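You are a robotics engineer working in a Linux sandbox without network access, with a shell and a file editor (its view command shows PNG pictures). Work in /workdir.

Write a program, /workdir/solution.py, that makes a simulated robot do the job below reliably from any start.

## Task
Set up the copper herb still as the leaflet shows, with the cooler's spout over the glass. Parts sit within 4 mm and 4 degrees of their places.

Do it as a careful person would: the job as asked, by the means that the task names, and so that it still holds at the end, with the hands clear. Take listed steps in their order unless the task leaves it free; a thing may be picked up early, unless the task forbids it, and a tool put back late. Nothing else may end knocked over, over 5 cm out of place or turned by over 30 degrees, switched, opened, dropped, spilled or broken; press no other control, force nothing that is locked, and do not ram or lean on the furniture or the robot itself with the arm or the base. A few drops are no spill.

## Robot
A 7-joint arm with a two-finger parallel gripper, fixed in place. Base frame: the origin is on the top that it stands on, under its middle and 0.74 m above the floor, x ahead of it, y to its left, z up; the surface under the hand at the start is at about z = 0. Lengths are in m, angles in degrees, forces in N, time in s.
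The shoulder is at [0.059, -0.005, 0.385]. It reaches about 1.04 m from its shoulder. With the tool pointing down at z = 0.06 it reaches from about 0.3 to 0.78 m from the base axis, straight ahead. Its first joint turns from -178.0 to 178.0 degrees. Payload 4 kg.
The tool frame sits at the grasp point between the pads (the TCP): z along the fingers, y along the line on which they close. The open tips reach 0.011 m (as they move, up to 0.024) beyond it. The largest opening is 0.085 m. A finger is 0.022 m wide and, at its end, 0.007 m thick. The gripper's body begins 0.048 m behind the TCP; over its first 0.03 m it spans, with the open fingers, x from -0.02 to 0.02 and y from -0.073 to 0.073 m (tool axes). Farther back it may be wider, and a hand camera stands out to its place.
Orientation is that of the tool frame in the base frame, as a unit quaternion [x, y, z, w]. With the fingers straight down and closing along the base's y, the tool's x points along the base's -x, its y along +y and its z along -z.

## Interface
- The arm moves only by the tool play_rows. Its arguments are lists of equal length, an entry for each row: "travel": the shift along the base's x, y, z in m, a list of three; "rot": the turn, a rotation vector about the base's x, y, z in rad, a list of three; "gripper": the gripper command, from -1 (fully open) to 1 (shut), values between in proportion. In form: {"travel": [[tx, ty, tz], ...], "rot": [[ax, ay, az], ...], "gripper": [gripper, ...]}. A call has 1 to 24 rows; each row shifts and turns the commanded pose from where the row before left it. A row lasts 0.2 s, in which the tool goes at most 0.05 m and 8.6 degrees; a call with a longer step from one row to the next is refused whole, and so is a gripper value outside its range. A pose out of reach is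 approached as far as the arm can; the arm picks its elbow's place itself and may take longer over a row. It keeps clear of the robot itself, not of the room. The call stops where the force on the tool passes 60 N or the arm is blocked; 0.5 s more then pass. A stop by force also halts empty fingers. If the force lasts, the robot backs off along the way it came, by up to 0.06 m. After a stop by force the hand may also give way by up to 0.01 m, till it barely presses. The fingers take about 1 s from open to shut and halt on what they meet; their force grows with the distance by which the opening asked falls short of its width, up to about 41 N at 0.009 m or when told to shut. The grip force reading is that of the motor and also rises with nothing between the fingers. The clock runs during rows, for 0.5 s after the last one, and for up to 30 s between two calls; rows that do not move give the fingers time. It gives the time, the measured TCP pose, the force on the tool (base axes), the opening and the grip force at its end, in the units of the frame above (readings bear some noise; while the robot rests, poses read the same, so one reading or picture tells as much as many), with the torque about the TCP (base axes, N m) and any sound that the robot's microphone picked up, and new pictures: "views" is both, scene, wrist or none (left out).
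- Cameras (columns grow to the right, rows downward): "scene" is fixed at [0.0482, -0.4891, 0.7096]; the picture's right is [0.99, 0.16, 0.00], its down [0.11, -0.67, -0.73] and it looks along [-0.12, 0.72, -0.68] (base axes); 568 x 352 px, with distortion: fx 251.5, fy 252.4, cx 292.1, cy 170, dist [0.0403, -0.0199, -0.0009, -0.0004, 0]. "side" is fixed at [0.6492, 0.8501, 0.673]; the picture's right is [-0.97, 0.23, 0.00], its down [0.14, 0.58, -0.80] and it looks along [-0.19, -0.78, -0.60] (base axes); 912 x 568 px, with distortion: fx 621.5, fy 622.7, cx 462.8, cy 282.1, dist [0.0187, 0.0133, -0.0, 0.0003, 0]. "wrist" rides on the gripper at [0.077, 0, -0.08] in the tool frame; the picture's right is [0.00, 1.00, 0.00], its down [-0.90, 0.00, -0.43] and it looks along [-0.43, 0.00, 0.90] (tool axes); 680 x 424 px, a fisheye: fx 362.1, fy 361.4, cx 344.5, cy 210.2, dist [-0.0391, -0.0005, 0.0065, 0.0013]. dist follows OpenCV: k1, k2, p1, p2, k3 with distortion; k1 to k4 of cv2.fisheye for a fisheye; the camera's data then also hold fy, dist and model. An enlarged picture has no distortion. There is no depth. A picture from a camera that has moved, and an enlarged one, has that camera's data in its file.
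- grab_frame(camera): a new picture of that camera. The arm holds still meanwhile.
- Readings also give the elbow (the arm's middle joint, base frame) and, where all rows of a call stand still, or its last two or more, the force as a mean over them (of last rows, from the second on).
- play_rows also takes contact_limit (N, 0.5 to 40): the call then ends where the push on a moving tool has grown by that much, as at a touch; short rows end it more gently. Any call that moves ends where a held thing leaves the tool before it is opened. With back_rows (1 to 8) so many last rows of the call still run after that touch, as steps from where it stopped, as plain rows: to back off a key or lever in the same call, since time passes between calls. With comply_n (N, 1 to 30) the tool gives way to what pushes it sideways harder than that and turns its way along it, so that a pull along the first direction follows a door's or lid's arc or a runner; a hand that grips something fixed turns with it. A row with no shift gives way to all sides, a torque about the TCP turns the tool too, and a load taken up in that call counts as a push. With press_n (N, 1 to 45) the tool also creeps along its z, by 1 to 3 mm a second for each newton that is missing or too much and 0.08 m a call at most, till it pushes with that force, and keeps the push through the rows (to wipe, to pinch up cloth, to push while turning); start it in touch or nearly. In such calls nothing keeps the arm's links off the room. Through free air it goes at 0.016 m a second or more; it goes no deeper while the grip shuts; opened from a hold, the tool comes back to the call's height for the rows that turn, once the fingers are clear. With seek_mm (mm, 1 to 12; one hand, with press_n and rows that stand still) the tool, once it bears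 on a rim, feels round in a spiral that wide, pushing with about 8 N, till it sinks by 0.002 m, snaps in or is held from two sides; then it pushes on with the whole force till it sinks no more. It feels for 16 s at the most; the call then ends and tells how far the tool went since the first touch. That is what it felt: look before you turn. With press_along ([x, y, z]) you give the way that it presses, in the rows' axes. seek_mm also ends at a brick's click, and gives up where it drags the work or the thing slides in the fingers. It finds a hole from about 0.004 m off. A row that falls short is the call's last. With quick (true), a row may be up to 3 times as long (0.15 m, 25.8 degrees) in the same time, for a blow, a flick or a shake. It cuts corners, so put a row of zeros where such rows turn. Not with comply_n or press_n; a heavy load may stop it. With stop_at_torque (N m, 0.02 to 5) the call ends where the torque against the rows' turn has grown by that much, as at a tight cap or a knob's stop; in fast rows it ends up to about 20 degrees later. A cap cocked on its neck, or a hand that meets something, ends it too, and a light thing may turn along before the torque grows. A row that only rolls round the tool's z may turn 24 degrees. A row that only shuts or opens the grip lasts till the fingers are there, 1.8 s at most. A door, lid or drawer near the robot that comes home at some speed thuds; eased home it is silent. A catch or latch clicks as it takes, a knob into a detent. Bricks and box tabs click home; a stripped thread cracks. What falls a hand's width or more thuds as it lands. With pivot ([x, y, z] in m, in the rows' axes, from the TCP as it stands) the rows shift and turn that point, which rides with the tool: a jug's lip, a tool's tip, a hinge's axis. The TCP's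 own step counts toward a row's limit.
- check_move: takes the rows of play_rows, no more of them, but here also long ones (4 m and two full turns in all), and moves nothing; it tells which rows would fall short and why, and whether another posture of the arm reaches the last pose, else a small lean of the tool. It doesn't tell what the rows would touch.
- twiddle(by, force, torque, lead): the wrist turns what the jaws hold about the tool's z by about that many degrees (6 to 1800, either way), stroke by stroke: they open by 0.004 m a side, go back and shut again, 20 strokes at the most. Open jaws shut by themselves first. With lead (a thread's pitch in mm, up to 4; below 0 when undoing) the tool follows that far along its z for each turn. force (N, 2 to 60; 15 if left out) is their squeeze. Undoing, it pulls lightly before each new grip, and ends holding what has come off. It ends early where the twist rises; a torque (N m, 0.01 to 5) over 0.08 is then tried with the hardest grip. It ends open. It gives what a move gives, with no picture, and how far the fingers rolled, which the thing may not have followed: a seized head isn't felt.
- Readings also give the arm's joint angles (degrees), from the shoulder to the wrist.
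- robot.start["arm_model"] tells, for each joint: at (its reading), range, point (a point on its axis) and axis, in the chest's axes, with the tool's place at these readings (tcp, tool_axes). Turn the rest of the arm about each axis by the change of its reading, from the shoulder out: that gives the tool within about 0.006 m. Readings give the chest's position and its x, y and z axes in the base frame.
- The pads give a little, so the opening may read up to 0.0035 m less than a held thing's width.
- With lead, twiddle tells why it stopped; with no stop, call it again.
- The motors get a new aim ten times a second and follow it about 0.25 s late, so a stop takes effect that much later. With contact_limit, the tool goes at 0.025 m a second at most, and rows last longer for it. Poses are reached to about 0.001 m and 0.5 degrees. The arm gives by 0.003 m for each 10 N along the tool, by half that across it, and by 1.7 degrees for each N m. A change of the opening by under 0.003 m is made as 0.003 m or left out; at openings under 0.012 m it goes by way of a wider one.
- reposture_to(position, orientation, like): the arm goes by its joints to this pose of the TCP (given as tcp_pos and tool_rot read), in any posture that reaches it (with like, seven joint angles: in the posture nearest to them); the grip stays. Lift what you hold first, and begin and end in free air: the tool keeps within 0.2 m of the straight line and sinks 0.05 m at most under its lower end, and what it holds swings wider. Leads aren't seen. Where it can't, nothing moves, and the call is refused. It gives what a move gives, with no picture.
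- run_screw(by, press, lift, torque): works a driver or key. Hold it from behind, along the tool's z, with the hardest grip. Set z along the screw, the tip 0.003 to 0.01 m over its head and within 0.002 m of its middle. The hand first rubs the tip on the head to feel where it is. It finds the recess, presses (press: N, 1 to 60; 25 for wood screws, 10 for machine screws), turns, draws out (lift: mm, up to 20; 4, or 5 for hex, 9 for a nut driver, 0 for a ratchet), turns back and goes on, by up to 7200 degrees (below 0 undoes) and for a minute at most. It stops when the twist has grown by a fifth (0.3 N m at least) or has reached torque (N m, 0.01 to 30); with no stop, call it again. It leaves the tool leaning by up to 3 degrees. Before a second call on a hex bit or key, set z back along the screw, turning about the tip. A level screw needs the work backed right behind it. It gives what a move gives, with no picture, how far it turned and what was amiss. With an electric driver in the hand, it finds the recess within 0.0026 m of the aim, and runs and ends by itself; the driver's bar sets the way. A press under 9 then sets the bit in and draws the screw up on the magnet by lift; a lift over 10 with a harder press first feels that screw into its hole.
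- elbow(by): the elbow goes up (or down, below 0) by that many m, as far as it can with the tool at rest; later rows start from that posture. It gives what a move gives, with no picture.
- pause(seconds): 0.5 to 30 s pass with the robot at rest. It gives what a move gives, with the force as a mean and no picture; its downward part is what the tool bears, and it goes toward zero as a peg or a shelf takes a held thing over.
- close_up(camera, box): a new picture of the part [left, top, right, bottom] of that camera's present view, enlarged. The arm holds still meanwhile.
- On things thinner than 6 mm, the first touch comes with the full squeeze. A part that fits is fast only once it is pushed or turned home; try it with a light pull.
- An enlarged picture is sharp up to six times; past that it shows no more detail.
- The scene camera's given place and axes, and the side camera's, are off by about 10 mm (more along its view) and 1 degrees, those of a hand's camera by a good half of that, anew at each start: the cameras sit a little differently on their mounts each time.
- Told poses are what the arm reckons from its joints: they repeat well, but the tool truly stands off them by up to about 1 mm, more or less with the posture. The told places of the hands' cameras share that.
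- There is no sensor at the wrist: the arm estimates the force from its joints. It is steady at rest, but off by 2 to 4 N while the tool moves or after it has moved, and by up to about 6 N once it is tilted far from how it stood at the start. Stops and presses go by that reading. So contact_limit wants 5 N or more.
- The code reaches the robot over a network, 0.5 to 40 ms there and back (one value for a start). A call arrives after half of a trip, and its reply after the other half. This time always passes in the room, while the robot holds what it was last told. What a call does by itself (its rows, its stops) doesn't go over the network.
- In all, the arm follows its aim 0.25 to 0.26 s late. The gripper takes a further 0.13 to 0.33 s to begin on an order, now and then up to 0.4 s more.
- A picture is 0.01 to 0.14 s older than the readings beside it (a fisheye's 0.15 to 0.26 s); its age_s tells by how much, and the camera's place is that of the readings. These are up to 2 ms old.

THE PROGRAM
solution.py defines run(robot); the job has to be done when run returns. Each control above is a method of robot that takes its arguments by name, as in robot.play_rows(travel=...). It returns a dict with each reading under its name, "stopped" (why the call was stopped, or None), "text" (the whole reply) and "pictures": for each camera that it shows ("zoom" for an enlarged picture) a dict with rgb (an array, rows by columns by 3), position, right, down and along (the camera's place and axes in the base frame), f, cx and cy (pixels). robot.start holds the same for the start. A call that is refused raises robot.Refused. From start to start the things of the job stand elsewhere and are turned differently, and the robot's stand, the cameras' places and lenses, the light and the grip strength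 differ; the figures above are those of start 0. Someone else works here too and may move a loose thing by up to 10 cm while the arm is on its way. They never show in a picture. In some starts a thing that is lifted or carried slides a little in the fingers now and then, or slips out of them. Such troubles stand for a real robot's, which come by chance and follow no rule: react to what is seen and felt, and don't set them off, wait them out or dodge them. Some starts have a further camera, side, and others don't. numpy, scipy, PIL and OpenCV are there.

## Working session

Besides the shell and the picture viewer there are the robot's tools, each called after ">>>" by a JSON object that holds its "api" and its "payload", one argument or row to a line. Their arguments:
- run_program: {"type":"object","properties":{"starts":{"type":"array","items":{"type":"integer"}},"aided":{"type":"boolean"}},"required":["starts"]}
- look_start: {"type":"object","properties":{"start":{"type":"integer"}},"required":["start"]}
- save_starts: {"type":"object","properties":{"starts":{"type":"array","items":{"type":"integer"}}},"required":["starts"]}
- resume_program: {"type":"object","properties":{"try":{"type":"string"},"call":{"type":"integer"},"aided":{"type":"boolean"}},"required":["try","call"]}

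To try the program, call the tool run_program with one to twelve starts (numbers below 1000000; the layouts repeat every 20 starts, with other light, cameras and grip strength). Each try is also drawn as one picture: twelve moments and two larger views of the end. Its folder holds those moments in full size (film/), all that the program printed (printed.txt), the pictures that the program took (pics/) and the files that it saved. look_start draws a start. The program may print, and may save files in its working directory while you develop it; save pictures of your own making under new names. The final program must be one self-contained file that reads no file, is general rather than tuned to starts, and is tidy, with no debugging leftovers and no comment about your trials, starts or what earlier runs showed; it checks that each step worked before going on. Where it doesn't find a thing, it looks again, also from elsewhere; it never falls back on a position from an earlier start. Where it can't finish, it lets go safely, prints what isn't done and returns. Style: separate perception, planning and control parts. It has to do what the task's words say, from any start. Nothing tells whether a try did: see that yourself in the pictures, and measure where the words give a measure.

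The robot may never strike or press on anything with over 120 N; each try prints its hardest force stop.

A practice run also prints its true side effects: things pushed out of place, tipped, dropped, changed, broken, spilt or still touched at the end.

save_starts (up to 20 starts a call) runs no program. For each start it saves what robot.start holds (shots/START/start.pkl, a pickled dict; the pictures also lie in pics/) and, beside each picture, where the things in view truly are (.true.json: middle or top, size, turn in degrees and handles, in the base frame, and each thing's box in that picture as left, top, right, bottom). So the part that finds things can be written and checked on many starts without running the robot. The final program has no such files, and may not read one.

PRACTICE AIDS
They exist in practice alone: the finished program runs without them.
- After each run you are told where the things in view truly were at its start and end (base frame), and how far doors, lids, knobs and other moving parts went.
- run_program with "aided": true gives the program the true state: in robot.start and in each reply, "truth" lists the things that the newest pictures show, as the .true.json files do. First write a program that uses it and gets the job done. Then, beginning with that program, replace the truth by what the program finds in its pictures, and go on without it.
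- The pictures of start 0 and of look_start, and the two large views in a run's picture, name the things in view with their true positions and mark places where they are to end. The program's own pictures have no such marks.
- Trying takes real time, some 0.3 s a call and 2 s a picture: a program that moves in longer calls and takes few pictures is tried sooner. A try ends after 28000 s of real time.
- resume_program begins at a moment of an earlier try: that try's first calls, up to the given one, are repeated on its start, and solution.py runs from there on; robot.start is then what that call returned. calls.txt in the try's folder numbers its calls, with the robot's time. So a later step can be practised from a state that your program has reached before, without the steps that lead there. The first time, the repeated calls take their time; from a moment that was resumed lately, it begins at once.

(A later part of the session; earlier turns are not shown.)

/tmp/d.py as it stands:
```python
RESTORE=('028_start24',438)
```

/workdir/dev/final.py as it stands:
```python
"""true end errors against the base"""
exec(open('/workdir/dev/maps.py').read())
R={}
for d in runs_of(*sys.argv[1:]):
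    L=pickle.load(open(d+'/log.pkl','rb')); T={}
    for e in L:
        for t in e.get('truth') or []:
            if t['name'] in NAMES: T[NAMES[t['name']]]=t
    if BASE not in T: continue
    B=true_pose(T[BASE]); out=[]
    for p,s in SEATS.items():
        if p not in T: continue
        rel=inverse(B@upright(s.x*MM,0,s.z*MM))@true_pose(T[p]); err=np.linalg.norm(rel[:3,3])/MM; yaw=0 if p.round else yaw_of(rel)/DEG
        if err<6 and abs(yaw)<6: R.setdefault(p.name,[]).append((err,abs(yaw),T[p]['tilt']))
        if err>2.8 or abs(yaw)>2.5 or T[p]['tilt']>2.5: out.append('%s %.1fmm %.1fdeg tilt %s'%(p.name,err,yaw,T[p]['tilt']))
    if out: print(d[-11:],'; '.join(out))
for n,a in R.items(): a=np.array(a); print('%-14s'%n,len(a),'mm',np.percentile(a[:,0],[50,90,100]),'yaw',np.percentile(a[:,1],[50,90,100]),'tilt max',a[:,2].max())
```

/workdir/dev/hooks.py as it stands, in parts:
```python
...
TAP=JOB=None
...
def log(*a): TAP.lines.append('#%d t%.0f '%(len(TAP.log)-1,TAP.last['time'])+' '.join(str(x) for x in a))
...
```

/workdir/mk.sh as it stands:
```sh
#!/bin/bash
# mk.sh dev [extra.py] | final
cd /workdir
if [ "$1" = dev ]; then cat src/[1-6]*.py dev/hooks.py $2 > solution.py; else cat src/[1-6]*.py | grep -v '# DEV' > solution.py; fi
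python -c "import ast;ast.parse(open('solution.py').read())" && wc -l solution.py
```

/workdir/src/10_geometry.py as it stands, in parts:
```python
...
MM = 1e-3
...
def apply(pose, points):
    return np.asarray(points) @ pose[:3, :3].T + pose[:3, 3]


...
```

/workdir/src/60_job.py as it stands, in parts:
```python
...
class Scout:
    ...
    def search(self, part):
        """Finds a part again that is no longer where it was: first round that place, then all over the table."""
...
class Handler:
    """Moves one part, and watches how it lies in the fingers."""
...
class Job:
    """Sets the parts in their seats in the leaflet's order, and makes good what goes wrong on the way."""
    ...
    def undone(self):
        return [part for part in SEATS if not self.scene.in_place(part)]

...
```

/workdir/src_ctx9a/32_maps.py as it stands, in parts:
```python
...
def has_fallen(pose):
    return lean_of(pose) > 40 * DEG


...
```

```bash
cd /workdir && cat src/50_arm.py; cat dev/restore.py; cat dev/inject.py; echo "RESTORE=('035_start133',572)" > /tmp/d.py; ./mk.sh dev '/tmp/d.py dev/restore.py'
```

```text
# ======================================================================================
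# Control: the arm
# ======================================================================================

class Trouble(Exception):
    """Something didn't go as planned."""


class Arm:
    """The robot's motions and pictures, with its latest readings."""

    def __init__(self, robot):
        self.robot, self.kinematics, self.asked = robot, Kinematics(robot.start), WIDEST
        self.read(robot.start)
        picture = robot.start["pictures"]["wrist"]
        self.camera = Camera(picture["rgb"])
        self.first_view = self.view_of(picture)

    def call(self, control, **arguments):
        """Uses one of the robot's controls, and returns its reply."""
        try:
            return getattr(self.robot, control)(**arguments)
        except self.robot.Refused as refusal:
            log('REFUSED', control, refusal)  # DEV
            raise Trouble(f"the robot refused a call ({refusal})") from None

    def read(self, reply):
        self.pose = pose_of(reply["tcp_pos"], Rotation.from_quat(reply["tool_rot"]).as_matrix())
        self.joints, self.width = np.radians(reply["joint angles"]), reply["grip_width"]
        self.stopped = reply["stopped"]
        self.force = np.array(reply["wrist_force"])  # DEV

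    def follow(self, poses, **options):
        """Runs through the poses, one to a row; False if the robot stopped on the way."""
        while len(poses):
            poses = self.kinematics.paced(self.pose, self.joints, poses)
            chain, poses = [self.pose, *poses[:24]], poses[24:]
            travel = [(b[:3, 3] - a[:3, 3]).tolist() for a, b in zip(chain, chain[1:])]
            rot = [rotvec_of(b[:3, :3] @ a[:3, :3].T).tolist() for a, b in zip(chain, chain[1:])]
            self.read(self.call("play_rows", travel=travel, rot=rot, gripper=[self.command] * len(rot), **options))
            if self.stopped or gap_between(self.pose, chain[-1])[0] > 0.01:
                return False
        return True

    def move(self, poses, **options):
        """Like follow, but the hand has to get to the last pose."""
        if not self.follow(poses, **options):
            raise Trouble(f"the hand didn't get through ({self.stopped or 'out of reach'})")

    @property
    def command(self):
        return 1 - 2 * self.asked / WIDEST

    def jaws(self, width):
        self.asked = float(np.clip(width, 0, WIDEST))
        self.read(self.call("play_rows", travel=[[0.0] * 3], rot=[[0.0] * 3], gripper=[self.command]))

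    def reposture(self, pose, joints):
        """Goes to a pose in the posture nearest to the joints; where the robot finds no way, nothing moves."""
        with contextlib.suppress(Trouble):
            self.read(self.call("reposture_to", position=pose[:3, 3].tolist(), like=np.degrees(joints).tolist(),
                                orientation=Rotation.from_matrix(pose[:3, :3]).as_quat().tolist()))

    def settle(self, seconds=0.5):
        """Lets the arm come to rest, since a picture is older than the readings beside it."""
        self.read(self.call("pause", seconds=seconds))

    def view_of(self, picture):
        return View(picture, self.camera, self.pose[:3, 3], self.width)

    def picture(self):
        self.settle()
        return self.view_of(self.call("grab_frame", camera="wrist")["pictures"]["wrist"])

    def close_up(self, points):
        """An enlarged picture that takes in the points."""
        self.settle()
        size = self.first_view.size
        pixels = np.clip(self.first_view.project(points, self.pose @ self.camera.pose), 0, size)
        middle, half = (pixels.min(axis=0) + pixels.max(axis=0)) / 2, max(np.ptp(pixels, axis=0).max() / 2 + 20, 57)
        box = np.r_[np.maximum(middle - half, 0), np.minimum(middle + half, size)].astype(int).tolist()
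        return self.view_of(self.call("close_up", camera="wrist", box=box)["pictures"]["zoom"])

def _restored(self):
    L=pickle.load(open('/workdir/runs/%s/log.pkl'%RESTORE[0],'rb')); e=L[RESTORE[1]]; sc=self.scene
    by={p.name:p for p in (*NAMES.values(),PEDESTAL)}
    self.arm.camera.pose=e['cal']; sc.poses={by[n]:p for n,p in e['poses'].items()}
    self.arm.camera.wood=Camera(cv2.imread('/workdir/runs/%s/pics/000_wrist.png'%RESTORE[0])[...,::-1]).wood
    for x in L[:RESTORE[1]]:
        for n,p in (x['poses'] or {}).items():
            if by[n] not in sc.poses: sc.lost[by[n]]=p
    sc.clutter_heights,sc.top=pickle.loads(zlib.decompress([x['clutter'] for x in L[:RESTORE[1]+1] if 'clutter' in x][-1]))
    sc.clutter=Clutter(sc.bodies())
    for k,z in enumerate(Clutter.LEVELS): sc.clutter.clear[k]=np.minimum(1.3*z+.02,TALLEST)>sc.clutter_heights+.001; sc.clutter.blocked[k]=1
Scout.survey=_restored

_bear=Handler.bear
def bear(self,way,**o):
    rng=np.random.default_rng(int(abs(hash(str(TAP.start['tcp_pos'])+self.part.name)))%2**31) if 0 else np.random.default_rng()
    todo=TAP.__dict__.setdefault('todo',set(DROP))
    if self.part.name in todo and tag()=='shut' and self.lifted and len(way)>3:
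        todo.discard(self.part.name); k=max(1,int(len(way)*rng.uniform(.15,.8)))
        _bear(self,way[:k]); log('INJECT',self.part.name,self.scene.poses[self.part][:3,3]/MM)
        self.arm.jaws(self.part.width+12*MM); self.arm.jaws(0); way=[]
    return _bear(self,way,**o)
Handler.bear=bear
2380 solution.py
```

>>> {"api": "resume_program", "payload": {
  "try": "035_start133",
  "call": 572,
  "aided": true
}}

```text
start 133: the program ran to its end; ended at 2363 s after 437 calls; force stops 0; side effects: none; picture: runs/038_start133/film.png
truly, at the start (base frame, m): still base middle [0.412, -0.146, 0.058], turned 51.0 degrees; spirit burner middle [0.189, -0.018, 0.02], turned 179.0 degrees; iron pot stand middle [0.185, 0.226, 0.029], turned 57.0 degrees; copper still pot middle [0.371, 0.128, 0.047], turned -44.0 degrees; herb basket middle [0.277, 0.291, 0.022], turned 96.0 degrees; copper onion dome middle [0.635, -0.358, 0.044], turned 63.0 degrees; liqueur glass middle [0.562, -0.193, 0.034], turned -16.0 degrees; copper cooler middle [0.677, -0.139, 0.053], turned -125.0 degrees; swan neck pipe middle [0.535, 0.053, 0.074], turned -44.0 degrees; leaflet middle [0.642, 0.201, 0.133], turned -43.0 degrees; pipe rest middle [0.535, 0.053, 0.04], turned -44.0 degrees; lid middle [0.94, -0.021, 0.167], turned -45.0 degrees
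truly, at the end (base frame, m): still base middle [0.412, -0.146, 0.058], turned 51.0 degrees; spirit burner middle [0.355, -0.215, 0.035], turned 117.0 degrees; iron pot stand middle [0.355, -0.215, 0.044], turned 28.0 degrees; copper still pot middle [0.355, -0.216, 0.113], turned -106.0 degrees; herb basket middle [0.355, -0.216, 0.154], turned 71.0 degrees; copper onion dome middle [0.356, -0.217, 0.21], turned -61.0 degrees; liqueur glass middle [0.484, -0.06, 0.049], turned 4.0 degrees; copper cooler middle [0.453, -0.095, 0.153], turned 51.0 degrees; swan neck pipe middle [0.398, -0.164, 0.249], turned 51.0 degrees
#11 The dome has to be drawn clear.
#18 Setback: the dome is not where it should be.
#229 Setback: the cooler is not where it should be.
#321 Setback: the pipe is not where it should be.
```

```bash
cd /workdir && cut -c1-170 runs/038_start133/log.txt | head -60; python dev/final.py 038
```

```text
#0 t1307 tight dome None
#11 t1342 PRINT The dome has to be drawn clear.
#16 t1373 hover dome e0.02 c0.00 n348 lean 119.5 err [-102.3 -557.     0. ] yaw 0.0 tilt 120
#18 t1378 PRINT Setback: the dome is not where it should be.
#31 t1403 PRINT       dome 101 [(0.09, 0.16, 0.5, 61), (0.09, 0.17, 0.0, 87), (0.09, 0.21, 0.14, 141), (0.08, 0.17, 0.16, 117), (0.07, 0.21, 0.11, 3)]
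#31 t1403 cand dome e0.16 c0.50 n166 lean 60.7 err [  35.1 -330.7  111. ] yaw 0.0 tilt 120
#43 t1441 found dome e0.04 c0.34 n620 lean 65.2 err [  35.9 -328.   109.4] yaw 0.0 tilt 120
#43 t1441 cand dome e0.12 c0.35 n264 lean 94.1 err [  10.9 -330.6  149.6] yaw 0.0 tilt 120
#53 t1460 found dome e0.06 c0.30 n844 lean 98.8 err [  10.4 -330.8  148.9] yaw 0.0 tilt 120
#53 t1460 cand dome e0.15 c0.26 n298 lean 120.1 err [  14.9 -341.4  174.8] yaw 0.0 tilt 120
#63 t1477 found dome e0.04 c0.23 n1067 lean 122.3 err [  12.1 -341.9  176.2] yaw 0.0 tilt 120
#63 t1477 cand dome e0.12 c0.53 n361 lean 51.3 err [  34.1 -373.2  128.4] yaw 0.0 tilt 120
#73 t1494 found dome e0.05 c0.35 n609 lean 52.2 err [  28.6 -375.3  126. ] yaw 0.0 tilt 120
#103 t1537 REFUSED reposture_to it found no way there; nothing moved
#109 t1544 PRINT       dome 66 [(0.31, 0.32, 0.98, 120), (0.31, 0.32, 0.98, 120), (0.18, 0.2, 0.98, 120), (0.16, 0.18, 0.98, 120), (0.12, 0.13, 0.88, 0)]
#109 t1544 cand dome e0.32 c0.98 n919 lean 120.0 err [1.7 0.3 1.1] yaw 0.0 tilt 120
#120 t1586 found dome e0.43 c0.96 n977 lean 120.2 err [ 1.2 -0.9  1.7] yaw 0.0 tilt 120
#120 t1586 tight dome 93.7
#130 t1633 plan dome cost 128.0 depth 0 lean 120>120 tool 20>15 
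#130 t1633 access dome 106.19432428918537 106.19432428918537
#138 t1680 hover dome e0.47 c0.99 n246 lean 120.2 err [ 1.4 -0.9  1.4] yaw 0.0 tilt 120
#141 t1686 open dome e0.48 c0.91 n129 lean 120.2 err [ 1.6 -0.6  1.2] yaw 0.0 tilt 120
#144 t1689 shut dome e0.42 c0.79 n66 lean 120.2 err [ 1.2 -0.3  1. ] yaw 0.0 tilt 120
#150 t1707    hand kept 30 free 30 clarity 28 [-0.2 -0.2  0.1] [-0.7 -0.   0.1]
#150 t1707 above dome e0.45 c0.82 n66 lean 120.1 err [0.6 1.  0.9] yaw 0.0 tilt 120 change [-0.1 -0.  -0.1] [ 0.   0.1 -0.1]
#152 t1708 under still base e0.56 c1.00 n176 lean 0.0 err [-0.3  0.4 -0. ] yaw -0.5 tilt 0 change [ 0.5  1.8 -0. ] [ 0.   0.  -0.4]
#154 t1711 touch dome [-0.  -0.5 -0.2] [ 0.   0.2 -0.9] True
#158 t1718 done dome e0.53 c0.95 n216 lean 120.2 err [ 0.2 -0.2  1.2] yaw 0.0 tilt 120
#158 t1718 tight dome 23.8
#171 t1749 plan dome cost 23.7 depth 0 lean 120>0 tool 45>75 
#177 t1763 hover dome e0.60 c0.97 n233 lean 120.2 err [ 0.1 -1.1  1.2] yaw 0.0 tilt 120
#180 t1769 open dome e0.53 c0.97 n232 lean 120.2 err [-0.  -0.9  1.4] yaw 0.0 tilt 120
#183 t1771 shut dome e0.58 c0.97 n204 lean 120.2 err [ 0.4 -0.3  1.5] yaw 0.0 tilt 120
#188 t1783    hand kept 109 free 110 clarity 118 [ 0.2  0.  -0. ] [-0.1 -0.1  0.5]
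#188 t1783 above dome e0.54 c1.00 n204 lean 0.5 err [-0.2 -0.3  0.7] yaw 0.0 tilt 1 change [-0.  -0.1 -0. ] [-0.1  0.   0.2]
#190 t1784 under still base e0.44 c0.96 n44 lean 0.0 err [ 2.5  0.9 -0. ] yaw 0.1 tilt 0 change [ 2.7 -0.1 -0. ] [0.  0.  0.2]
#192 t1787 touch dome [ 0.8 -0.   0.1] [ 0.1 -0.5 -0.4] True
#196 t1793 done dome e0.53 c1.00 n235 lean 0.0 err [0.9 0.1 0.2] yaw 0.0 tilt 0
#196 t1793 plan dome cost 0.2 depth 9 lean 0>0 tool 12>12 
#203 t1807 hover dome e0.52 c0.85 n247 lean 0.0 err [ 0.2 -0.3  0.2] yaw 0.0 tilt 0
#206 t1812 open dome e0.52 c0.88 n227 lean 0.0 err [ 0.7 -0.2  0.1] yaw 0.0 tilt 0
#209 t1815 shut dome e0.51 c0.83 n179 lean 0.0 err [ 0.6 -0.6  0.2] yaw 0.0 tilt 0
#213 t1822    hand kept 87 free 89 clarity 91 [ 0.2 -0.1  0.3] [0.  0.2 0. ]
#213 t1822 above dome e0.49 c0.85 n178 lean 0.1 err [ 0.  -0.1  0. ] yaw 0.0 tilt 0 change [ 0. -0.  0.] [-0. -0.  0.]
#215 t1823 under still base e0.66 c1.00 n65 lean 0.0 err [ 1.6 -0.6 -0. ] yaw -0.2 tilt 0 change [ 0.9 -0.3 -0. ] [ 0.   0.  -0.1]
#215 t1823 under herb basket e0.26 c0.08 n51 lean 0.0 err [-0.5 -0.3 -0. ] yaw 0.0 tilt 0 change [-0.8 -0.5  0. ] [ 0.  0. -0.]
#217 t1828 touch dome [0.1 0.1 0. ] [-0.3 -0.3 -0.3] True
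#221 t1834 done dome e0.55 c0.82 n247 lean 0.0 err [-0.5 -0.3 -0. ] yaw 0.0 tilt 0
#221 t1834 plan cooler cost 11.4 depth 0 lean 64>0 tool 10>54 
#225 t1840 hover cooler e0.05 c0.53 n394 lean 64.1 err [-30.4 -27.8  13.3] yaw 12.6 tilt 0
#225 t1840    hand spout e0.05 c0.56 n46
#229 t1851 PRINT Setback: the cooler is not where it should be.
#242 t1876 PRINT       cooler 66 [(0.14, 0.3, 0.95, 0), (0.11, 0.2, 0.56, 90), (0.1, 0.2, 0.62, 90), (0.09, 0.2, 0.63, 90), (0.09, 0.17, 0.54, 90)]
#242 t1876 cand cooler e0.32 c0.97 n1224 lean 0.0 err [-0.4 -0.5  0.4] yaw -0.0 tilt 0
#251 t1898 found cooler e0.39 c0.81 n1120 lean 0.0 err [-0.2 -0.8  0.4] yaw -0.2 tilt 0
#251 t1898 plan cooler cost 0.5 depth 16 lean 0>0 tool 0>0 
#255 t1906 hover cooler e0.49 c0.82 n367 lean 0.0 err [-0.4 -0.5  0.3] yaw -0.1 tilt 0
#255 t1906    hand spout e0.53 c1.00 n41
#258 t1911 open cooler e0.49 c0.78 n353 lean 0.0 err [-0.7  0.1  0.2] yaw -0.0 tilt 0
#258 t1911    hand spout e0.53 c1.00 n45
spirit burner  1 mm [1.01 1.01 1.01] yaw [0. 0. 0.] tilt max 0.0
glass          1 mm [1.84 1.84 1.84] yaw [0. 0. 0.] tilt max 0.0
pot stand      1 mm [1.01 1.01 1.01] yaw [0. 0. 0.] tilt max 0.0
pot            1 mm [0.37 0.37 0.37] yaw [0. 0. 0.] tilt max 0.0
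herb basket    1 mm [0.37 0.37 0.37] yaw [0. 0. 0.] tilt max 0.0
dome           1 mm [1.23 1.23 1.23] yaw [0. 0. 0.] tilt max 0.0
cooler         1 mm [0.47 0.47 0.47] yaw [0. 0. 0.] tilt max 0.0
pipe           1 mm [0.54 0.54 0.54] yaw [0. 0. 0.] tilt max 0.0
```

View /workdir/runs/038_start133/film.png

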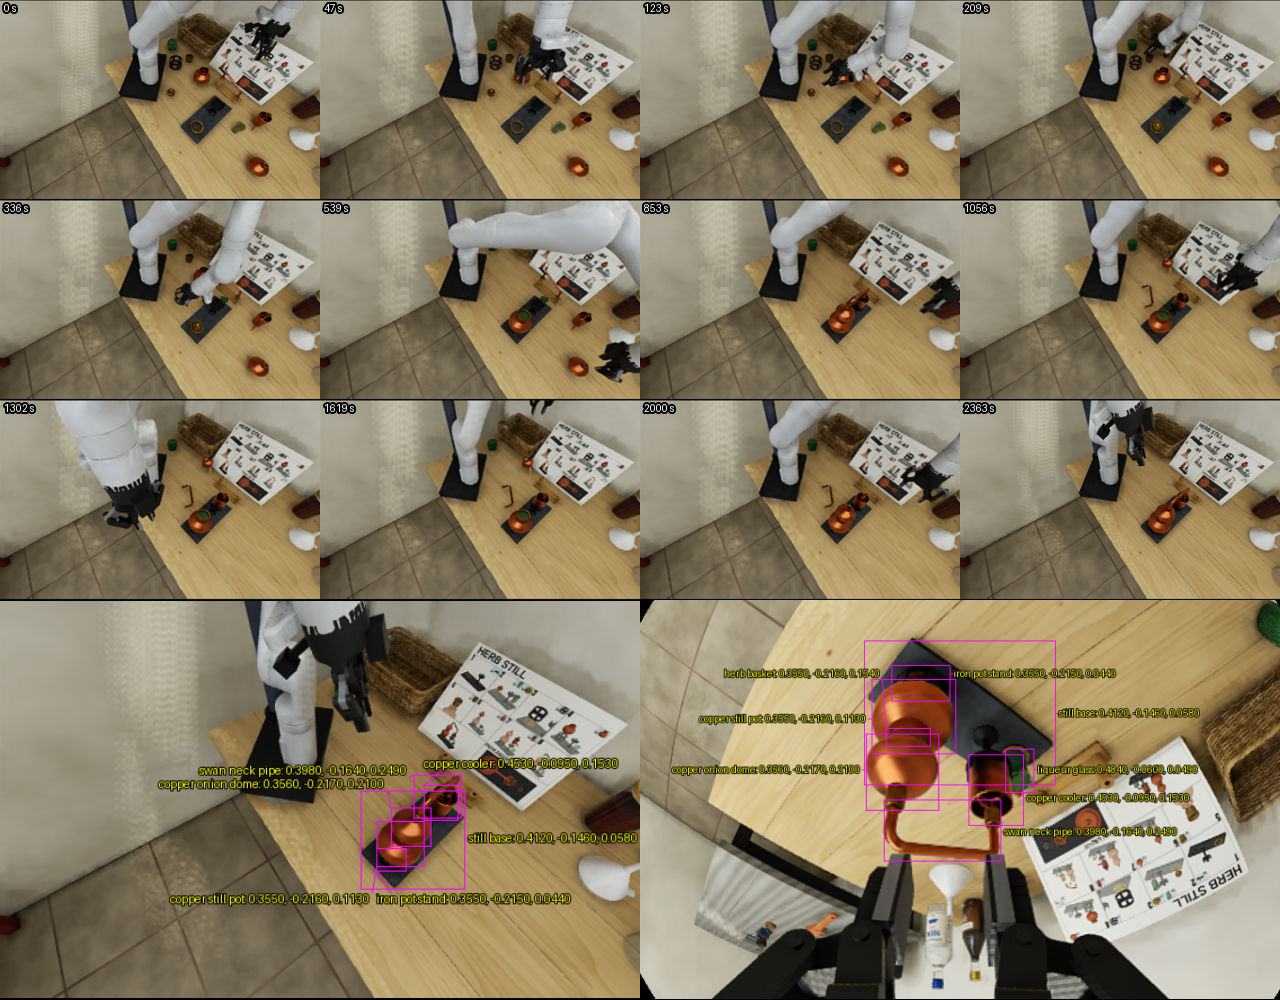

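```bash
cd /workdir && cat > dev/forcedrag.py <<'EOF'

_advance=Job.advance
def advance(self):
    scene=self.scene; part=self.undone[0]; done=TAP.__dict__.setdefault('dragged',collections.Counter())
    if has_fallen(scene.poses[part]) and done[part]<2:
        done[part]+=1; acc=self.planner.access; here=scene.poses[part]
        self.planner.access=lambda p,h,b,c:(1e3,None) if np.allclose(h,here) else acc(p,h,b,c)
        drag=self.planner.drag(part,scene); del self.planner.access
        log('FORCED',part.name,drag and round(drag.cost,1), here[:3,3]/MM)
        if drag:
            Handler(self.scout,part).drag(drag); self.scout.search(part)
            log('AFTER',part.name,(apply(scene.poses[part],part.centre)-apply(here,part.centre))/MM,drag.shift/MM,'axis turned %.0f'%np.degrees(np.arccos(np.clip(scene.poses[part][:3,2]@here[:3,2],-1,1))))
            return
    return _advance(self)
Job.advance=advance
EOF
echo "DROP=['dome','pot']" > /tmp/d.py; ./mk.sh dev '/tmp/d.py dev/inject.py dev/forcedrag.py'
```

```text
2393 solution.py
```

>>> {"api": "run_program", "payload": {
  "starts": [1,4,8,13,16,19],
  "aided": true
}}

```text
start 1: the program ran to its end; ended at 1517 s after 645 calls; force stops 0; side effects: none; picture: runs/039_start1/film.png
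truly, at the start (base frame, m): still base middle [0.299, 0.001, 0.058], turned 60.0 degrees; spirit burner middle [0.554, 0.139, 0.02], turned 75.0 degrees; iron pot stand middle [0.611, 0.263, 0.029], turned -143.0 degrees; copper still pot middle [0.536, -0.019, 0.047], turned -136.0 degrees; herb basket middle [0.632, 0.075, 0.022], turned -156.0 degrees; copper onion dome middle [0.051, -0.191, 0.044], turned 127.0 degrees; liqueur glass middle [0.07, -0.302, 0.034], turned -25.0 degrees; copper cooler middle [0.261, -0.303, 0.053], turned -10.0 degrees; swan neck pipe middle [0.383, -0.192, 0.074], turned -165.0 degrees; pipe rest middle [0.383, -0.192, 0.04], turned -165.0 degrees; leaflet middle [0.578, -0.338, 0.133], turned -140.0 degrees; wicker basket middle [0.863, 0.0, 0.065], turned -133.0 degrees
truly, at the end (base frame, m): still base middle [0.299, 0.001, 0.058], turned 60.0 degrees; spirit burner middle [0.254, -0.077, 0.035], turned -61.0 degrees; iron pot stand middle [0.253, -0.076, 0.044], turned -81.0 degrees; copper still pot middle [0.255, -0.076, 0.113], turned 168.0 degrees; herb basket middle [0.254, -0.076, 0.154], turned -6.0 degrees; copper onion dome middle [0.254, -0.077, 0.21], turned -120.0 degrees; liqueur glass middle [0.356, 0.097, 0.049], turned 124.0 degrees; copper cooler middle [0.333, 0.057, 0.153], turned 59.0 degrees; swan neck pipe middle [0.289, -0.019, 0.249], turned 59.0 degrees; pipe rest middle [0.389, -0.2, 0.04], turned -171.0 degrees
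#145 Setback: the pot slipped out of the fingers.
#345 Setback: the dome slipped out of the fingers.
#496 Setback: the dome is not where it should be.

start 4: the program ran to its end; ended at 903 s after 468 calls; force stops 0; side effects: none; picture: runs/039_start4/film.png
truly, at the start (base frame, m): still base middle [0.464, 0.184, 0.058], turned 39.0 degrees; spirit burner middle [0.663, 0.203, 0.02], turned -30.0 degrees; iron pot stand middle [0.797, 0.429, 0.029], turned 139.0 degrees; copper still pot middle [0.75, 0.135, 0.047], turned -132.0 degrees; herb basket middle [0.699, 0.341, 0.022], turned -19.0 degrees; copper onion dome middle [0.298, -0.137, 0.044], turned -101.0 degrees; liqueur glass middle [0.366, -0.023, 0.034], turned 10.0 degrees; copper cooler middle [0.471, -0.151, 0.053], turned 170.0 degrees; swan neck pipe middle [0.577, 0.013, 0.074], turned -150.0 degrees; pipe rest middle [0.577, 0.013, 0.04], turned -150.0 degrees
truly, at the end (base frame, m): still base middle [0.413, 0.227, 0.058], turned 41.0 degrees; spirit burner middle [0.346, 0.166, 0.035], turned 131.0 degrees; iron pot stand middle [0.345, 0.167, 0.044], turned -148.0 degrees; copper still pot middle [0.345, 0.167, 0.113], turned -150.0 degrees; herb basket middle [0.345, 0.166, 0.154], turned 75.0 degrees; copper onion dome middle [0.346, 0.167, 0.21], turned -101.0 degrees; liqueur glass middle [0.497, 0.3, 0.049], turned 52.0 degrees; copper cooler middle [0.462, 0.271, 0.153], turned 43.0 degrees; swan neck pipe middle [0.396, 0.213, 0.249], turned 42.0 degrees; pipe rest middle [0.577, 0.013, 0.04], turned -150.0 degrees
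#86 Setback: the still base is not where it was.
#228 Setback: the pot slipped out of the fingers.
#321 Setback: the dome slipped out of the fingers.

start 8: the program ran to its end; ended at 1541 s after 447 calls; force stops 0; side effects: none; picture: runs/039_start8/film.png
truly, at the start (base frame, m): still base middle [0.435, -0.116, 0.058], turned 129.0 degrees; spirit burner middle [0.336, 0.072, 0.02], turned -51.0 degrees; iron pot stand middle [0.272, 0.143, 0.029], turned 56.0 degrees; copper still pot middle [0.463, 0.143, 0.047], turned 33.0 degrees; herb basket middle [0.347, 0.22, 0.022], turned -35.0 degrees; copper onion dome middle [0.591, -0.273, 0.044], turned 38.0 degrees; liqueur glass middle [0.655, -0.353, 0.034], turned 65.0 degrees; copper cooler middle [0.717, -0.095, 0.053], turned -157.0 degrees; swan neck pipe middle [0.55, -0.035, 0.074], turned -55.0 degrees
truly, at the end (base frame, m): still base middle [0.435, -0.116, 0.058], turned 129.0 degrees; spirit burner middle [0.491, -0.185, 0.035], turned -103.0 degrees; iron pot stand middle [0.491, -0.186, 0.044], turned 6.0 degrees; copper still pot middle [0.515, -0.025, 0.052], turned -93.0 degrees; herb basket middle [0.347, 0.22, 0.022], turned -35.0 degrees; copper onion dome middle [0.591, -0.273, 0.044], turned 38.0 degrees; liqueur glass middle [0.364, -0.028, 0.049], turned 133.0 degrees; copper cooler middle [0.717, -0.095, 0.053], turned -157.0 degrees; swan neck pipe middle [0.561, -0.024, 0.074], turned -61.0 degrees; pipe rest middle [0.561, -0.025, 0.04], turned -61.0 degrees; leaflet middle [0.72, 0.172, 0.133], turned -51.0 degrees; lid middle [0.976, -0.057, 0.167], turned -45.0 degrees; funnel middle [0.94, -0.219, 0.063], turned -25.0 degrees; glass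 storage jar middle [0.976, -0.057, 0.082], turned -45.0 degrees
#144 Setback: the pot slipped out of the fingers.
#187 The pipe has to make room for the pot.
#197 Setback: the arm finds no safe way to move the pipe.
#208 The pipe has to make room for the pot.
#218 Setback: the arm finds no safe way to move the pipe.
#230 The pipe has to make room for the pot.
#241 Setback: the arm finds no safe way to move the pipe.
#255 The pipe has to make room for the pot.
#265 Setback: the arm finds no safe way to move the pipe.
#277 The pipe has to make room for the pot.
#291 Setback: the arm finds no safe way to move the pipe.
#302 The pipe has to make room for the pot.
#313 Setback: the arm finds no safe way to move the pipe.
#324 The pipe has to make room for the pot.
#334 Setback: the arm finds no safe way to move the pipe.
#345 The pipe has to make room for the pot.
#354 Setback: the arm finds no safe way to move the pipe.
#365 The pipe has to make room for the pot.
#375 Setback: the arm finds no safe way to move the pipe.
#387 The pipe has to make room for the pot.
#399 Setback: the arm finds no safe way to move the pipe.
#410 The pipe has to make room for the pot.
#424 Setback: the arm finds no safe way to move the pipe.
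#436 The pipe has to make room for the pot.
#446 Setback: the arm finds no safe way to move the pipe.
#446 Not in place: pot, herb basket, dome, cooler, pipe

start 13: the program ran to its end; ended at 1653 s after 703 calls; force stops 0; side effects: none; picture: runs/039_start13/film.png
truly, at the start (base frame, m): still base middle [0.412, -0.146, 0.058], turned 51.0 degrees; spirit burner middle [0.189, -0.018, 0.02], turned 179.0 degrees; iron pot stand middle [0.185, 0.226, 0.029], turned 57.0 degrees; copper still pot middle [0.371, 0.128, 0.047], turned -44.0 degrees; herb basket middle [0.277, 0.291, 0.022], turned 96.0 degrees; copper onion dome middle [0.635, -0.358, 0.044], turned 63.0 degrees; liqueur glass middle [0.562, -0.193, 0.034], turned -16.0 degrees; copper cooler middle [0.677, -0.139, 0.053], turned -125.0 degrees; swan neck pipe middle [0.535, 0.053, 0.074], turned -44.0 degrees
truly, at the end (base frame, m): still base middle [0.412, -0.146, 0.058], turned 51.0 degrees; spirit burner middle [0.356, -0.216, 0.035], turned 110.0 degrees; iron pot stand middle [0.356, -0.216, 0.044], turned 19.0 degrees; copper still pot middle [0.355, -0.216, 0.113], turned 12.0 degrees; herb basket middle [0.355, -0.216, 0.154], turned -83.0 degrees; copper onion dome middle [0.356, -0.217, 0.21], turned -150.0 degrees; liqueur glass middle [0.483, -0.06, 0.049], turned 5.0 degrees; copper cooler middle [0.453, -0.096, 0.153], turned 51.0 degrees; swan neck pipe middle [0.398, -0.164, 0.249], turned 51.0 degrees; pipe rest middle [0.535, 0.053, 0.04], turned -44.0 degrees
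#140 Setback: the pot slipped out of the fingers.
#266 Setback: the pot is not where it should be.
#442 Setback: the dome slipped out of the fingers.

start 16: the program ran to its end; ended at 1158 s after 516 calls; force stops 0; side effects: none; picture: runs/039_start16/film.png
truly, at the start (base frame, m): still base middle [0.567, 0.154, 0.058], turned 97.0 degrees; spirit burner middle [0.368, 0.163, 0.02], turned 161.0 degrees; iron pot stand middle [0.182, 0.274, 0.029], turned -93.0 degrees; copper still pot middle [0.323, 0.387, 0.047], turned -175.0 degrees; herb basket middle [0.191, 0.406, 0.022], turned -21.0 degrees; copper onion dome middle [0.858, 0.218, 0.044], turned -21.0 degrees; liqueur glass middle [0.741, 0.254, 0.034], turned 13.0 degrees; copper cooler middle [0.691, 0.445, 0.053], turned 95.0 degrees; swan neck pipe middle [0.533, 0.4, 0.074], turned 13.0 degrees; wicker basket middle [0.09, 0.61, 0.065], turned 2.0 degrees; ball of twine middle [0.01, 0.38, 0.035], turned 0.0 degrees; pipe rest middle [0.533, 0.4, 0.04], turned 13.0 degrees; leaflet middle [0.54, 0.649, 0.133], turned 4.0 degrees
truly, at the end (base frame, m): still base middle [0.567, 0.154, 0.058], turned 97.0 degrees; spirit burner middle [0.578, 0.064, 0.035], turned 138.0 degrees; iron pot stand middle [0.579, 0.064, 0.044], turned -67.0 degrees; copper still pot middle [0.58, 0.064, 0.113], turned 143.0 degrees; herb basket middle [0.579, 0.064, 0.154], turned 145.0 degrees; copper onion dome middle [0.58, 0.064, 0.21], turned -75.0 degrees; liqueur glass middle [0.554, 0.266, 0.049], turned -40.0 degrees; copper cooler middle [0.559, 0.219, 0.153], turned 98.0 degrees; swan neck pipe middle [0.571, 0.131, 0.249], turned 98.0 degrees
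#104 Setback: the pot stand slipped out of the fingers.
#171 Setback: the pot slipped out of the fingers.
#273 Setback: the dome slipped out of the fingers.

start 19: the program ran to its end; ended at 929 s after 441 calls; force stops 0; side effects: none; picture: runs/039_start19/film.png
truly, at the start (base frame, m): still base middle [0.5, -0.21, 0.058], turned 180.0 degrees; spirit burner middle [0.913, -0.233, 0.02], turned -170.0 degrees; iron pot stand middle [0.743, -0.136, 0.029], turned 175.0 degrees; copper still pot middle [0.665, -0.343, 0.047], turned 0.0 degrees; herb basket middle [0.781, -0.247, 0.022], turned -19.0 degrees; copper onion dome middle [0.165, -0.298, 0.044], turned 28.0 degrees; liqueur glass middle [0.284, -0.261, 0.034], turned -46.0 degrees; copper cooler middle [0.267, -0.072, 0.053], turned 117.0 degrees; swan neck pipe middle [0.458, -0.352, 0.074], turned 170.0 degrees; pipe rest middle [0.458, -0.352, 0.04], turned 170.0 degrees; leaflet middle [0.535, -0.543, 0.133], turned -174.0 degrees; lid middle [0.17, -0.6, 0.167], turned -180.0 degrees; funnel middle [0.08, -0.46, 0.063], turned -160.0 degrees; glass storage jar middle [0.17, -0.6, 0.082], turned -180.0 degrees
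truly, at the end (base frame, m): still base middle [0.5, -0.21, 0.058], turned 180.0 degrees; spirit burner middle [0.59, -0.21, 0.035], turned -94.0 degrees; iron pot stand middle [0.589, -0.211, 0.044], turned 158.0 degrees; copper still pot middle [0.59, -0.211, 0.113], turned -179.0 degrees; herb basket middle [0.591, -0.211, 0.154], turned -49.0 degrees; copper onion dome middle [0.591, -0.211, 0.21], turned 115.0 degrees; liqueur glass middle [0.388, -0.211, 0.049], turned -32.0 degrees; copper cooler middle [0.434, -0.211, 0.153], turned -179.0 degrees; swan neck pipe middle [0.523, -0.211, 0.249], turned 180.0 degrees; pipe rest middle [0.437, -0.332, 0.04], turned 179.0 degrees
#49 Setback: the spirit burner is not where it should be.
#165 Setback: the pot slipped out of the fingers.
#270 Setback: the dome slipped out of the fingers.
#380 Setback: the pipe is not where it should be.
```

```bash
cd /workdir && for s in 1 4 8 13 16 19; do echo "== $s"; grep -E 'FORCED|AFTER| drag |INJECT' runs/039_start$s/log.txt | cut -c1-150; done; sed -n '/INJECT/,$p' runs/039_start8/log.txt | cut -c1-150 | head -24
```

```text
== 1
#139 t267 INJECT pot [320.  -80.1  90.3]
#180 t380 FORCED pot 1.1 [ 317.8 -124.9   42.6]
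#188 t411 drag pot [ 1.1 -2.6 -2.5] [69.3 40.   0. ]
#215 t501 AFTER pot [ 0.7 -2.3 -1.5] [69.3 40.   0. ] axis turned 1
#215 t501 FORCED pot 1.4 [ 318.2 -126.6   41.5]
#222 t524 drag pot [ 0.2 -0.6 -0.7] [69.3 40.   0. ]
#251 t617 AFTER pot [ 0.2 -0.6  0. ] [69.3 40.   0. ] axis turned 1
#339 t778 INJECT dome [ 202.5 -144.1  192.4]
#380 t872 FORCED dome 7.7 [ 166.5 -340.9   52.8]
#390 t908 drag dome [ 0.7 -0.5 -1.3] [-69.3 -40.    0. ]
#420 t975 AFTER dome [0.2 0.9 0. ] [-69.3 -40.    0. ] axis turned 1
#420 t975 FORCED dome 7.6 [ 166.  -340.    52.8]
#427 t997 drag dome [ 0.3  0.5 -1.2] [-69.3 -40.    0. ]
#460 t1076 AFTER dome [-44.3  36.5   0.9] [-69.3 -40.    0. ] axis turned 49
== 4
#222 t433 INJECT pot [625.6 170.2  25.7]
#315 t616 INJECT dome [292.7 -53.4  24.7]
== 8
#138 t274 INJECT pot [450.1 -77.1 132.6]
#176 t380 FORCED pot None [468.9 -28.   58.3]
#197 t479 FORCED pot None [468.9 -28.   58.3]
== 13
#134 t259 INJECT pot [275.5 -63.8  87.7]
#177 t359 FORCED pot 0.5 [345.7  -4.4  68.5]
#185 t385 drag pot [-0.5  1.5 -4.2] [-69.3  40.    0. ]
#211 t454 AFTER pot [-52.7  22.1  -0.5] [-69.3  40.    0. ] axis turned 7
#211 t454 FORCED pot 0.6 [289.6  22.1  67.6]
#218 t474 drag pot [-0.1  0.2 -2.3] [-80.   0.   0.]
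#246 t564 AFTER pot [-30.3  -2.4   6.1] [-80.   0.   0.] axis turned 19
#436 t1064 INJECT dome [ 442.2 -264.7  172.8]
#477 t1157 FORCED dome 1.0 [ 515.5 -255.5   52.9]
#484 t1178 drag dome [0.7 0.8 0.4] [-40.   0.   0.]
#510 t1245 AFTER dome [-3.8  0.5  0.3] [-40.   0.   0.] axis turned 5
#510 t1245 FORCED dome 1.0 [ 510.9 -251.5   52.6]
#517 t1265 drag dome [-0.3  0.7 -0.1] [ 0. 40.  0.]
#544 t1336 AFTER dome [ 3.1 49.1  1.2] [ 0. 40.  0.] axis turned 19
== 16
#165 t331 INJECT pot [382.1 285.6  25.3]
#267 t543 INJECT dome [697.2 117.  113.5]
#314 t651 FORCED dome 132.3 [736.4  -9.2  54.1]
#321 t673 drag dome [ 1.6  0.7 -1.3] [40.  69.3  0. ]
#357 t767 AFTER dome [42.6 67.7  0. ] [40.  69.3  0. ] axis turned 13
#357 t767 FORCED dome 1.2 [775.9  67.7  54.2]
#367 t800 drag dome [ 0.2  0.6 -2.6] [40.  69.3  0. ]
#402 t900 AFTER dome [12.5 37.2  8.2] [40.  69.3  0. ] axis turned 34
== 19
#159 t306 INJECT pot [ 627.5 -267.4   89.8]
#264 t532 INJECT dome [ 460.5 -292.6  133.9]
#138 t274 INJECT pot [450.1 -77.1 132.6]
#144 t289 PRINT Setback: the pot slipped out of the fingers.
#158 t314 PRINT       pot 101 [(0.23, 0.42, 0.95, 99), (0.23, 0.42, 0.95, 99), (0.21, 0.4, 0.95, 99), (0.2, 0.41, 0.95, 99), (0.13, 0.19, 0.91, 118)]
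#158 t314 cand pot e0.42 c0.95 n794 lean 99.1 err [ 0.6  0.6 -0.1] yaw 0.0 tilt 98
#167 t360 found pot e0.42 c0.96 n760 lean 97.7 err [ 0.3  0.1 -0. ] yaw 0.0 tilt 98
#176 t380 review pot stand e0.56 c0.99 n2299 lean 0.1 err [-0.  -0.6  0.9] yaw 0.0 tilt 0 change [-0.   0.1  0.7] [-0.   0.1 -0. ]
#176 t380 review glass e0.37 c0.84 n700 lean 0.3 err [ 0.5 -0.8  0.4] yaw 0.0 tilt 0 change [-0.3 -0.2  0.3] [-0.2 -0.2  0. ]
#176 t380 review spirit burner e0.55 c0.78 n474 lean 0.4 err [ 0.2 -1.   1. ] yaw 0.0 tilt 0 change [0.3 0.3 0.9] [-0.  -0.4  0. ]
#176 t380 review still base e0.45 c0.94 n2280 lean 0.0 err [-0.1 -0.2 -0. ] yaw -0.4 tilt 0 change [ 0.2  0.3 -0. ] [ 0.  0. -0.]
#176 t380 FORCED pot None [468.9 -28.   58.3]
#176 t380 tight pot None
#187 t428 access pot 1000.0 1.2545741345854426
#187 t428 PRINT The pipe has to make room for the pot.
#187 t428 tight pipe None
#197 t479 PRINT Setback: the arm finds no safe way to move the pipe.
#197 t479 FORCED pot None [468.9 -28.   58.3]
#197 t479 tight pot None
#208 t534 access pot 1000.0 1.2545741345854426
#208 t534 PRINT The pipe has to make room for the pot.
#208 t534 tight pipe None
#218 t583 PRINT Setback: the arm finds no safe way to move the pipe.
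#218 t583 tight pot None
#230 t628 access pot 1000.0 1.2545741345854426
#230 t628 PRINT The pipe has to make room for the pot.
```

View /workdir/runs/039_start8/film.png

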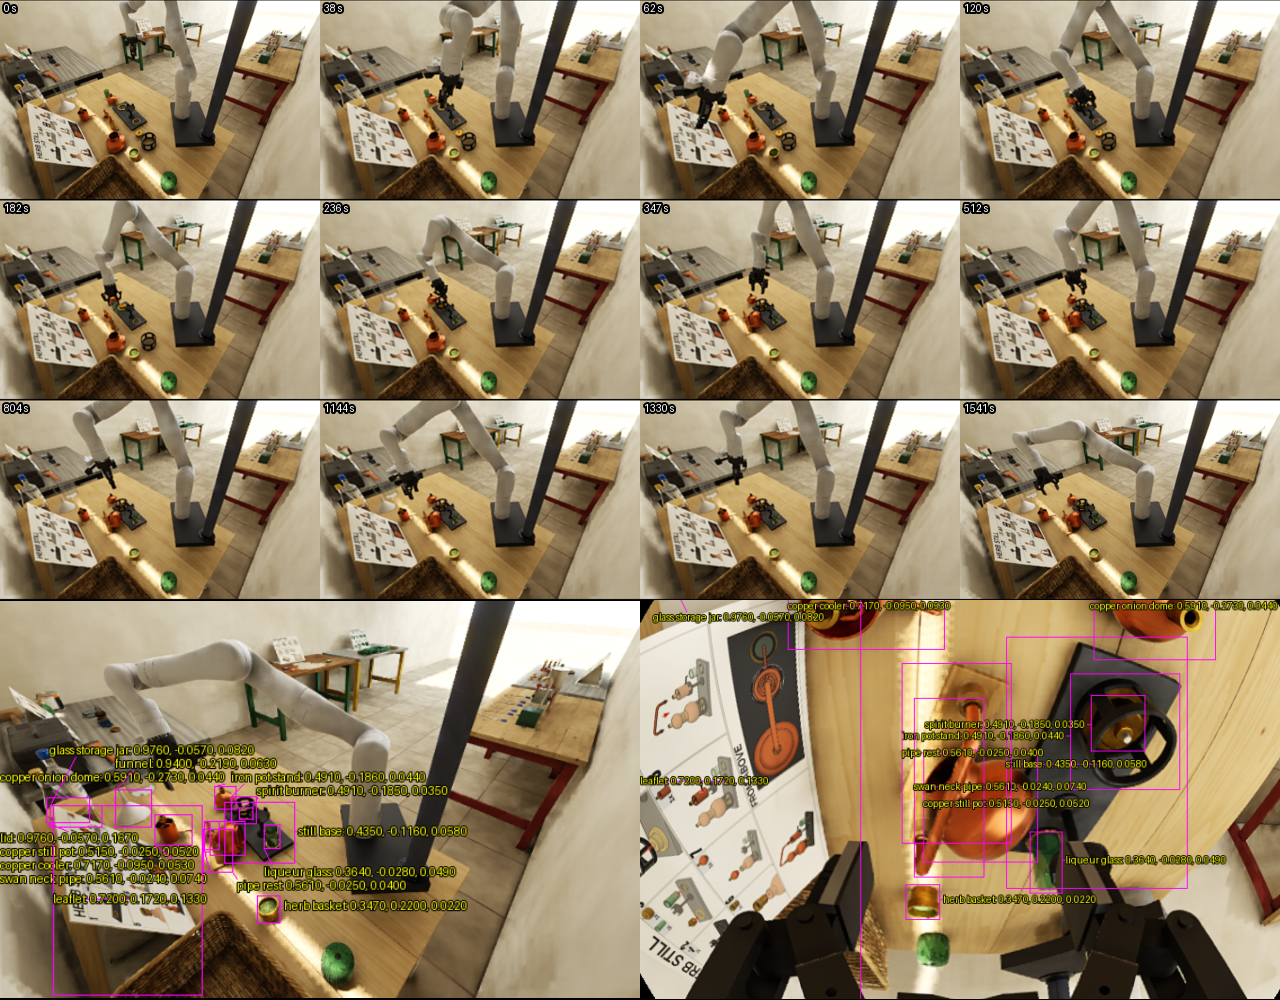

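```bash
cd /workdir && python dev/calls.py runs/039_start1 185 192 | cut -c1-220; python dev/calls.py runs/039_start1 388 393 | cut -c1-220;  python dev/calls.py runs/039_start13 183 188 | cut -c1-220; python dev/calls.py runs/039_start13 482 487 | cut -c1-220; cat dev/calls.py
```

```text
185 pause hover pot 404.1 [0.3745, -0.0983, 0.189] w 0.08 0.1 [1.4, -0.6, 1.9]  
186 close_up hover pot None [0.3745, -0.0983, 0.189] w 0.08 None None  
187 play_rows hover pot 408.2 [0.3554, -0.1083, 0.1085] w 0.08 0.0 [1.2, 1.5, 4.7]  
188 play_rows hover pot 411.3 [0.3551, -0.1126, 0.0987] w 0.0792 15.2 [0.1, 1.2, 9.6] stopped in row 11: the force on the tool changed by as much  
189 play_rows drag pot 416.0 [0.423, -0.0714, 0.0947] w 0.0804 0.0 [2.3, 0.8, 3.6]  
190 play_rows drag pot 416.7 [0.4228, -0.0717, 0.0946] w 0.0804 0.1 [2.1, 1.0, 3.8]  
191 play_rows drag pot 420.8 [0.4414, -0.061, 0.1713] w 0.0804 0.0 [0.1, 0.3, 3.0]  
192 play_rows search pot 425.2 [0.3803, -0.0527, 0.2604] w 0.0804 0.1 [-0.5, 0.3, 2.2]  
388 close_up hover dome None [0.1481, -0.3386, 0.1777] w 0.0447 None None  
389 play_rows hover dome 905.3 [0.1601, -0.3197, 0.0977] w 0.0447 0.2 [3.3, 0.5, 2.3]  
390 play_rows hover dome 907.6 [0.1611, -0.3194, 0.0886] w 0.0447 0.0 [0.8, -1.4, 2.7] stopped in row 9: the force on the tool changed by as much a 
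391 play_rows drag dome 912.5 [0.0913, -0.3588, 0.0877] w 0.0447 0.0 [1.6, 0.3, 3.2]  
392 play_rows drag dome 913.2 [0.0915, -0.3587, 0.0877] w 0.0447 0.1 [1.8, 0.2, 3.3]  
393 play_rows drag dome 917.1 [0.0818, -0.3774, 0.1644] w 0.0447 0.1 [-1.2, -2.5, 1.9]  
183 close_up hover pot None [0.3937, -0.0021, 0.1631] w 0.08 None None  
184 play_rows hover pot 382.1 [0.378, 0.0114, 0.0827] w 0.08 0.1 [-1.5, 0.2, 1.2]  
185 play_rows hover pot 385.0 [0.377, 0.0153, 0.0712] w 0.0803 0.7 [-0.7, 2.2, 2.4] stopped in row 11: the force on the tool changed by as much  
186 play_rows drag pot 389.7 [0.3062, 0.0548, 0.0693] w 0.0803 1.0 [-1.0, 1.9, 0.8]  
187 play_rows drag pot 390.5 [0.3064, 0.0547, 0.0693] w 0.08 0.0 [-1.3, 1.7, 0.7]  
188 play_rows drag pot 394.2 [0.3204, 0.0407, 0.1465] w 0.08 0.1 [-1.9, 0.2, -0.4]  
482 close_up hover dome None [0.5487, -0.2496, 0.1801] w 0.0447 None None  
483 play_rows hover dome 1176.1 [0.5482, -0.2499, 0.0981] w 0.0447 0.1 [-0.1, 0.7, 1.8]  
484 play_rows hover dome 1178.4 [0.5486, -0.2491, 0.0907] w 0.0452 0.3 [0.0, 1.8, 2.8] stopped in row 9: the force on the tool changed by as much a 
485 play_rows drag dome 1181.3 [0.5092, -0.2495, 0.0892] w 0.0447 0.2 [0.0, 0.2, -0.3]  
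486 play_rows drag dome 1182.0 [0.5095, -0.2495, 0.0892] w 0.0447 0.0 [0.2, 0.1, -0.2]  
487 play_rows drag dome 1186.0 [0.509, -0.25, 0.1695] w 0.0447 0.1 [0.2, 1.9, 0.3]  
import pickle,sys
L=pickle.load(open(sys.argv[1]+'/log.pkl','rb'))
std={'stopped','text','time','tcp_pos','tool_rot','wrist_force','moment','grip_width','gripper_force','joint angles','elbow','truth','chest position','chest axes','mean force',"joints allow a turn about the tool's z of",'call','name','tag','tcp','rot','w','pics','cal','poses','held','clutter'}
for e in L[int(sys.argv[2]):int(sys.argv[3])+1]:
    print(e['call'],e['name'],e['tag'],e.get('time'),e['tcp'],'w',e['w'],e.get('gripper_force'),e.get('wrist_force'),(e.get('stopped') or '')[:60],'')
    if len(sys.argv)>4:
        for t in e.get('truth') or []:
            if sys.argv[4] in t['name']: print('     ',t['centre'],t['yaw'],t['tilt'])
```

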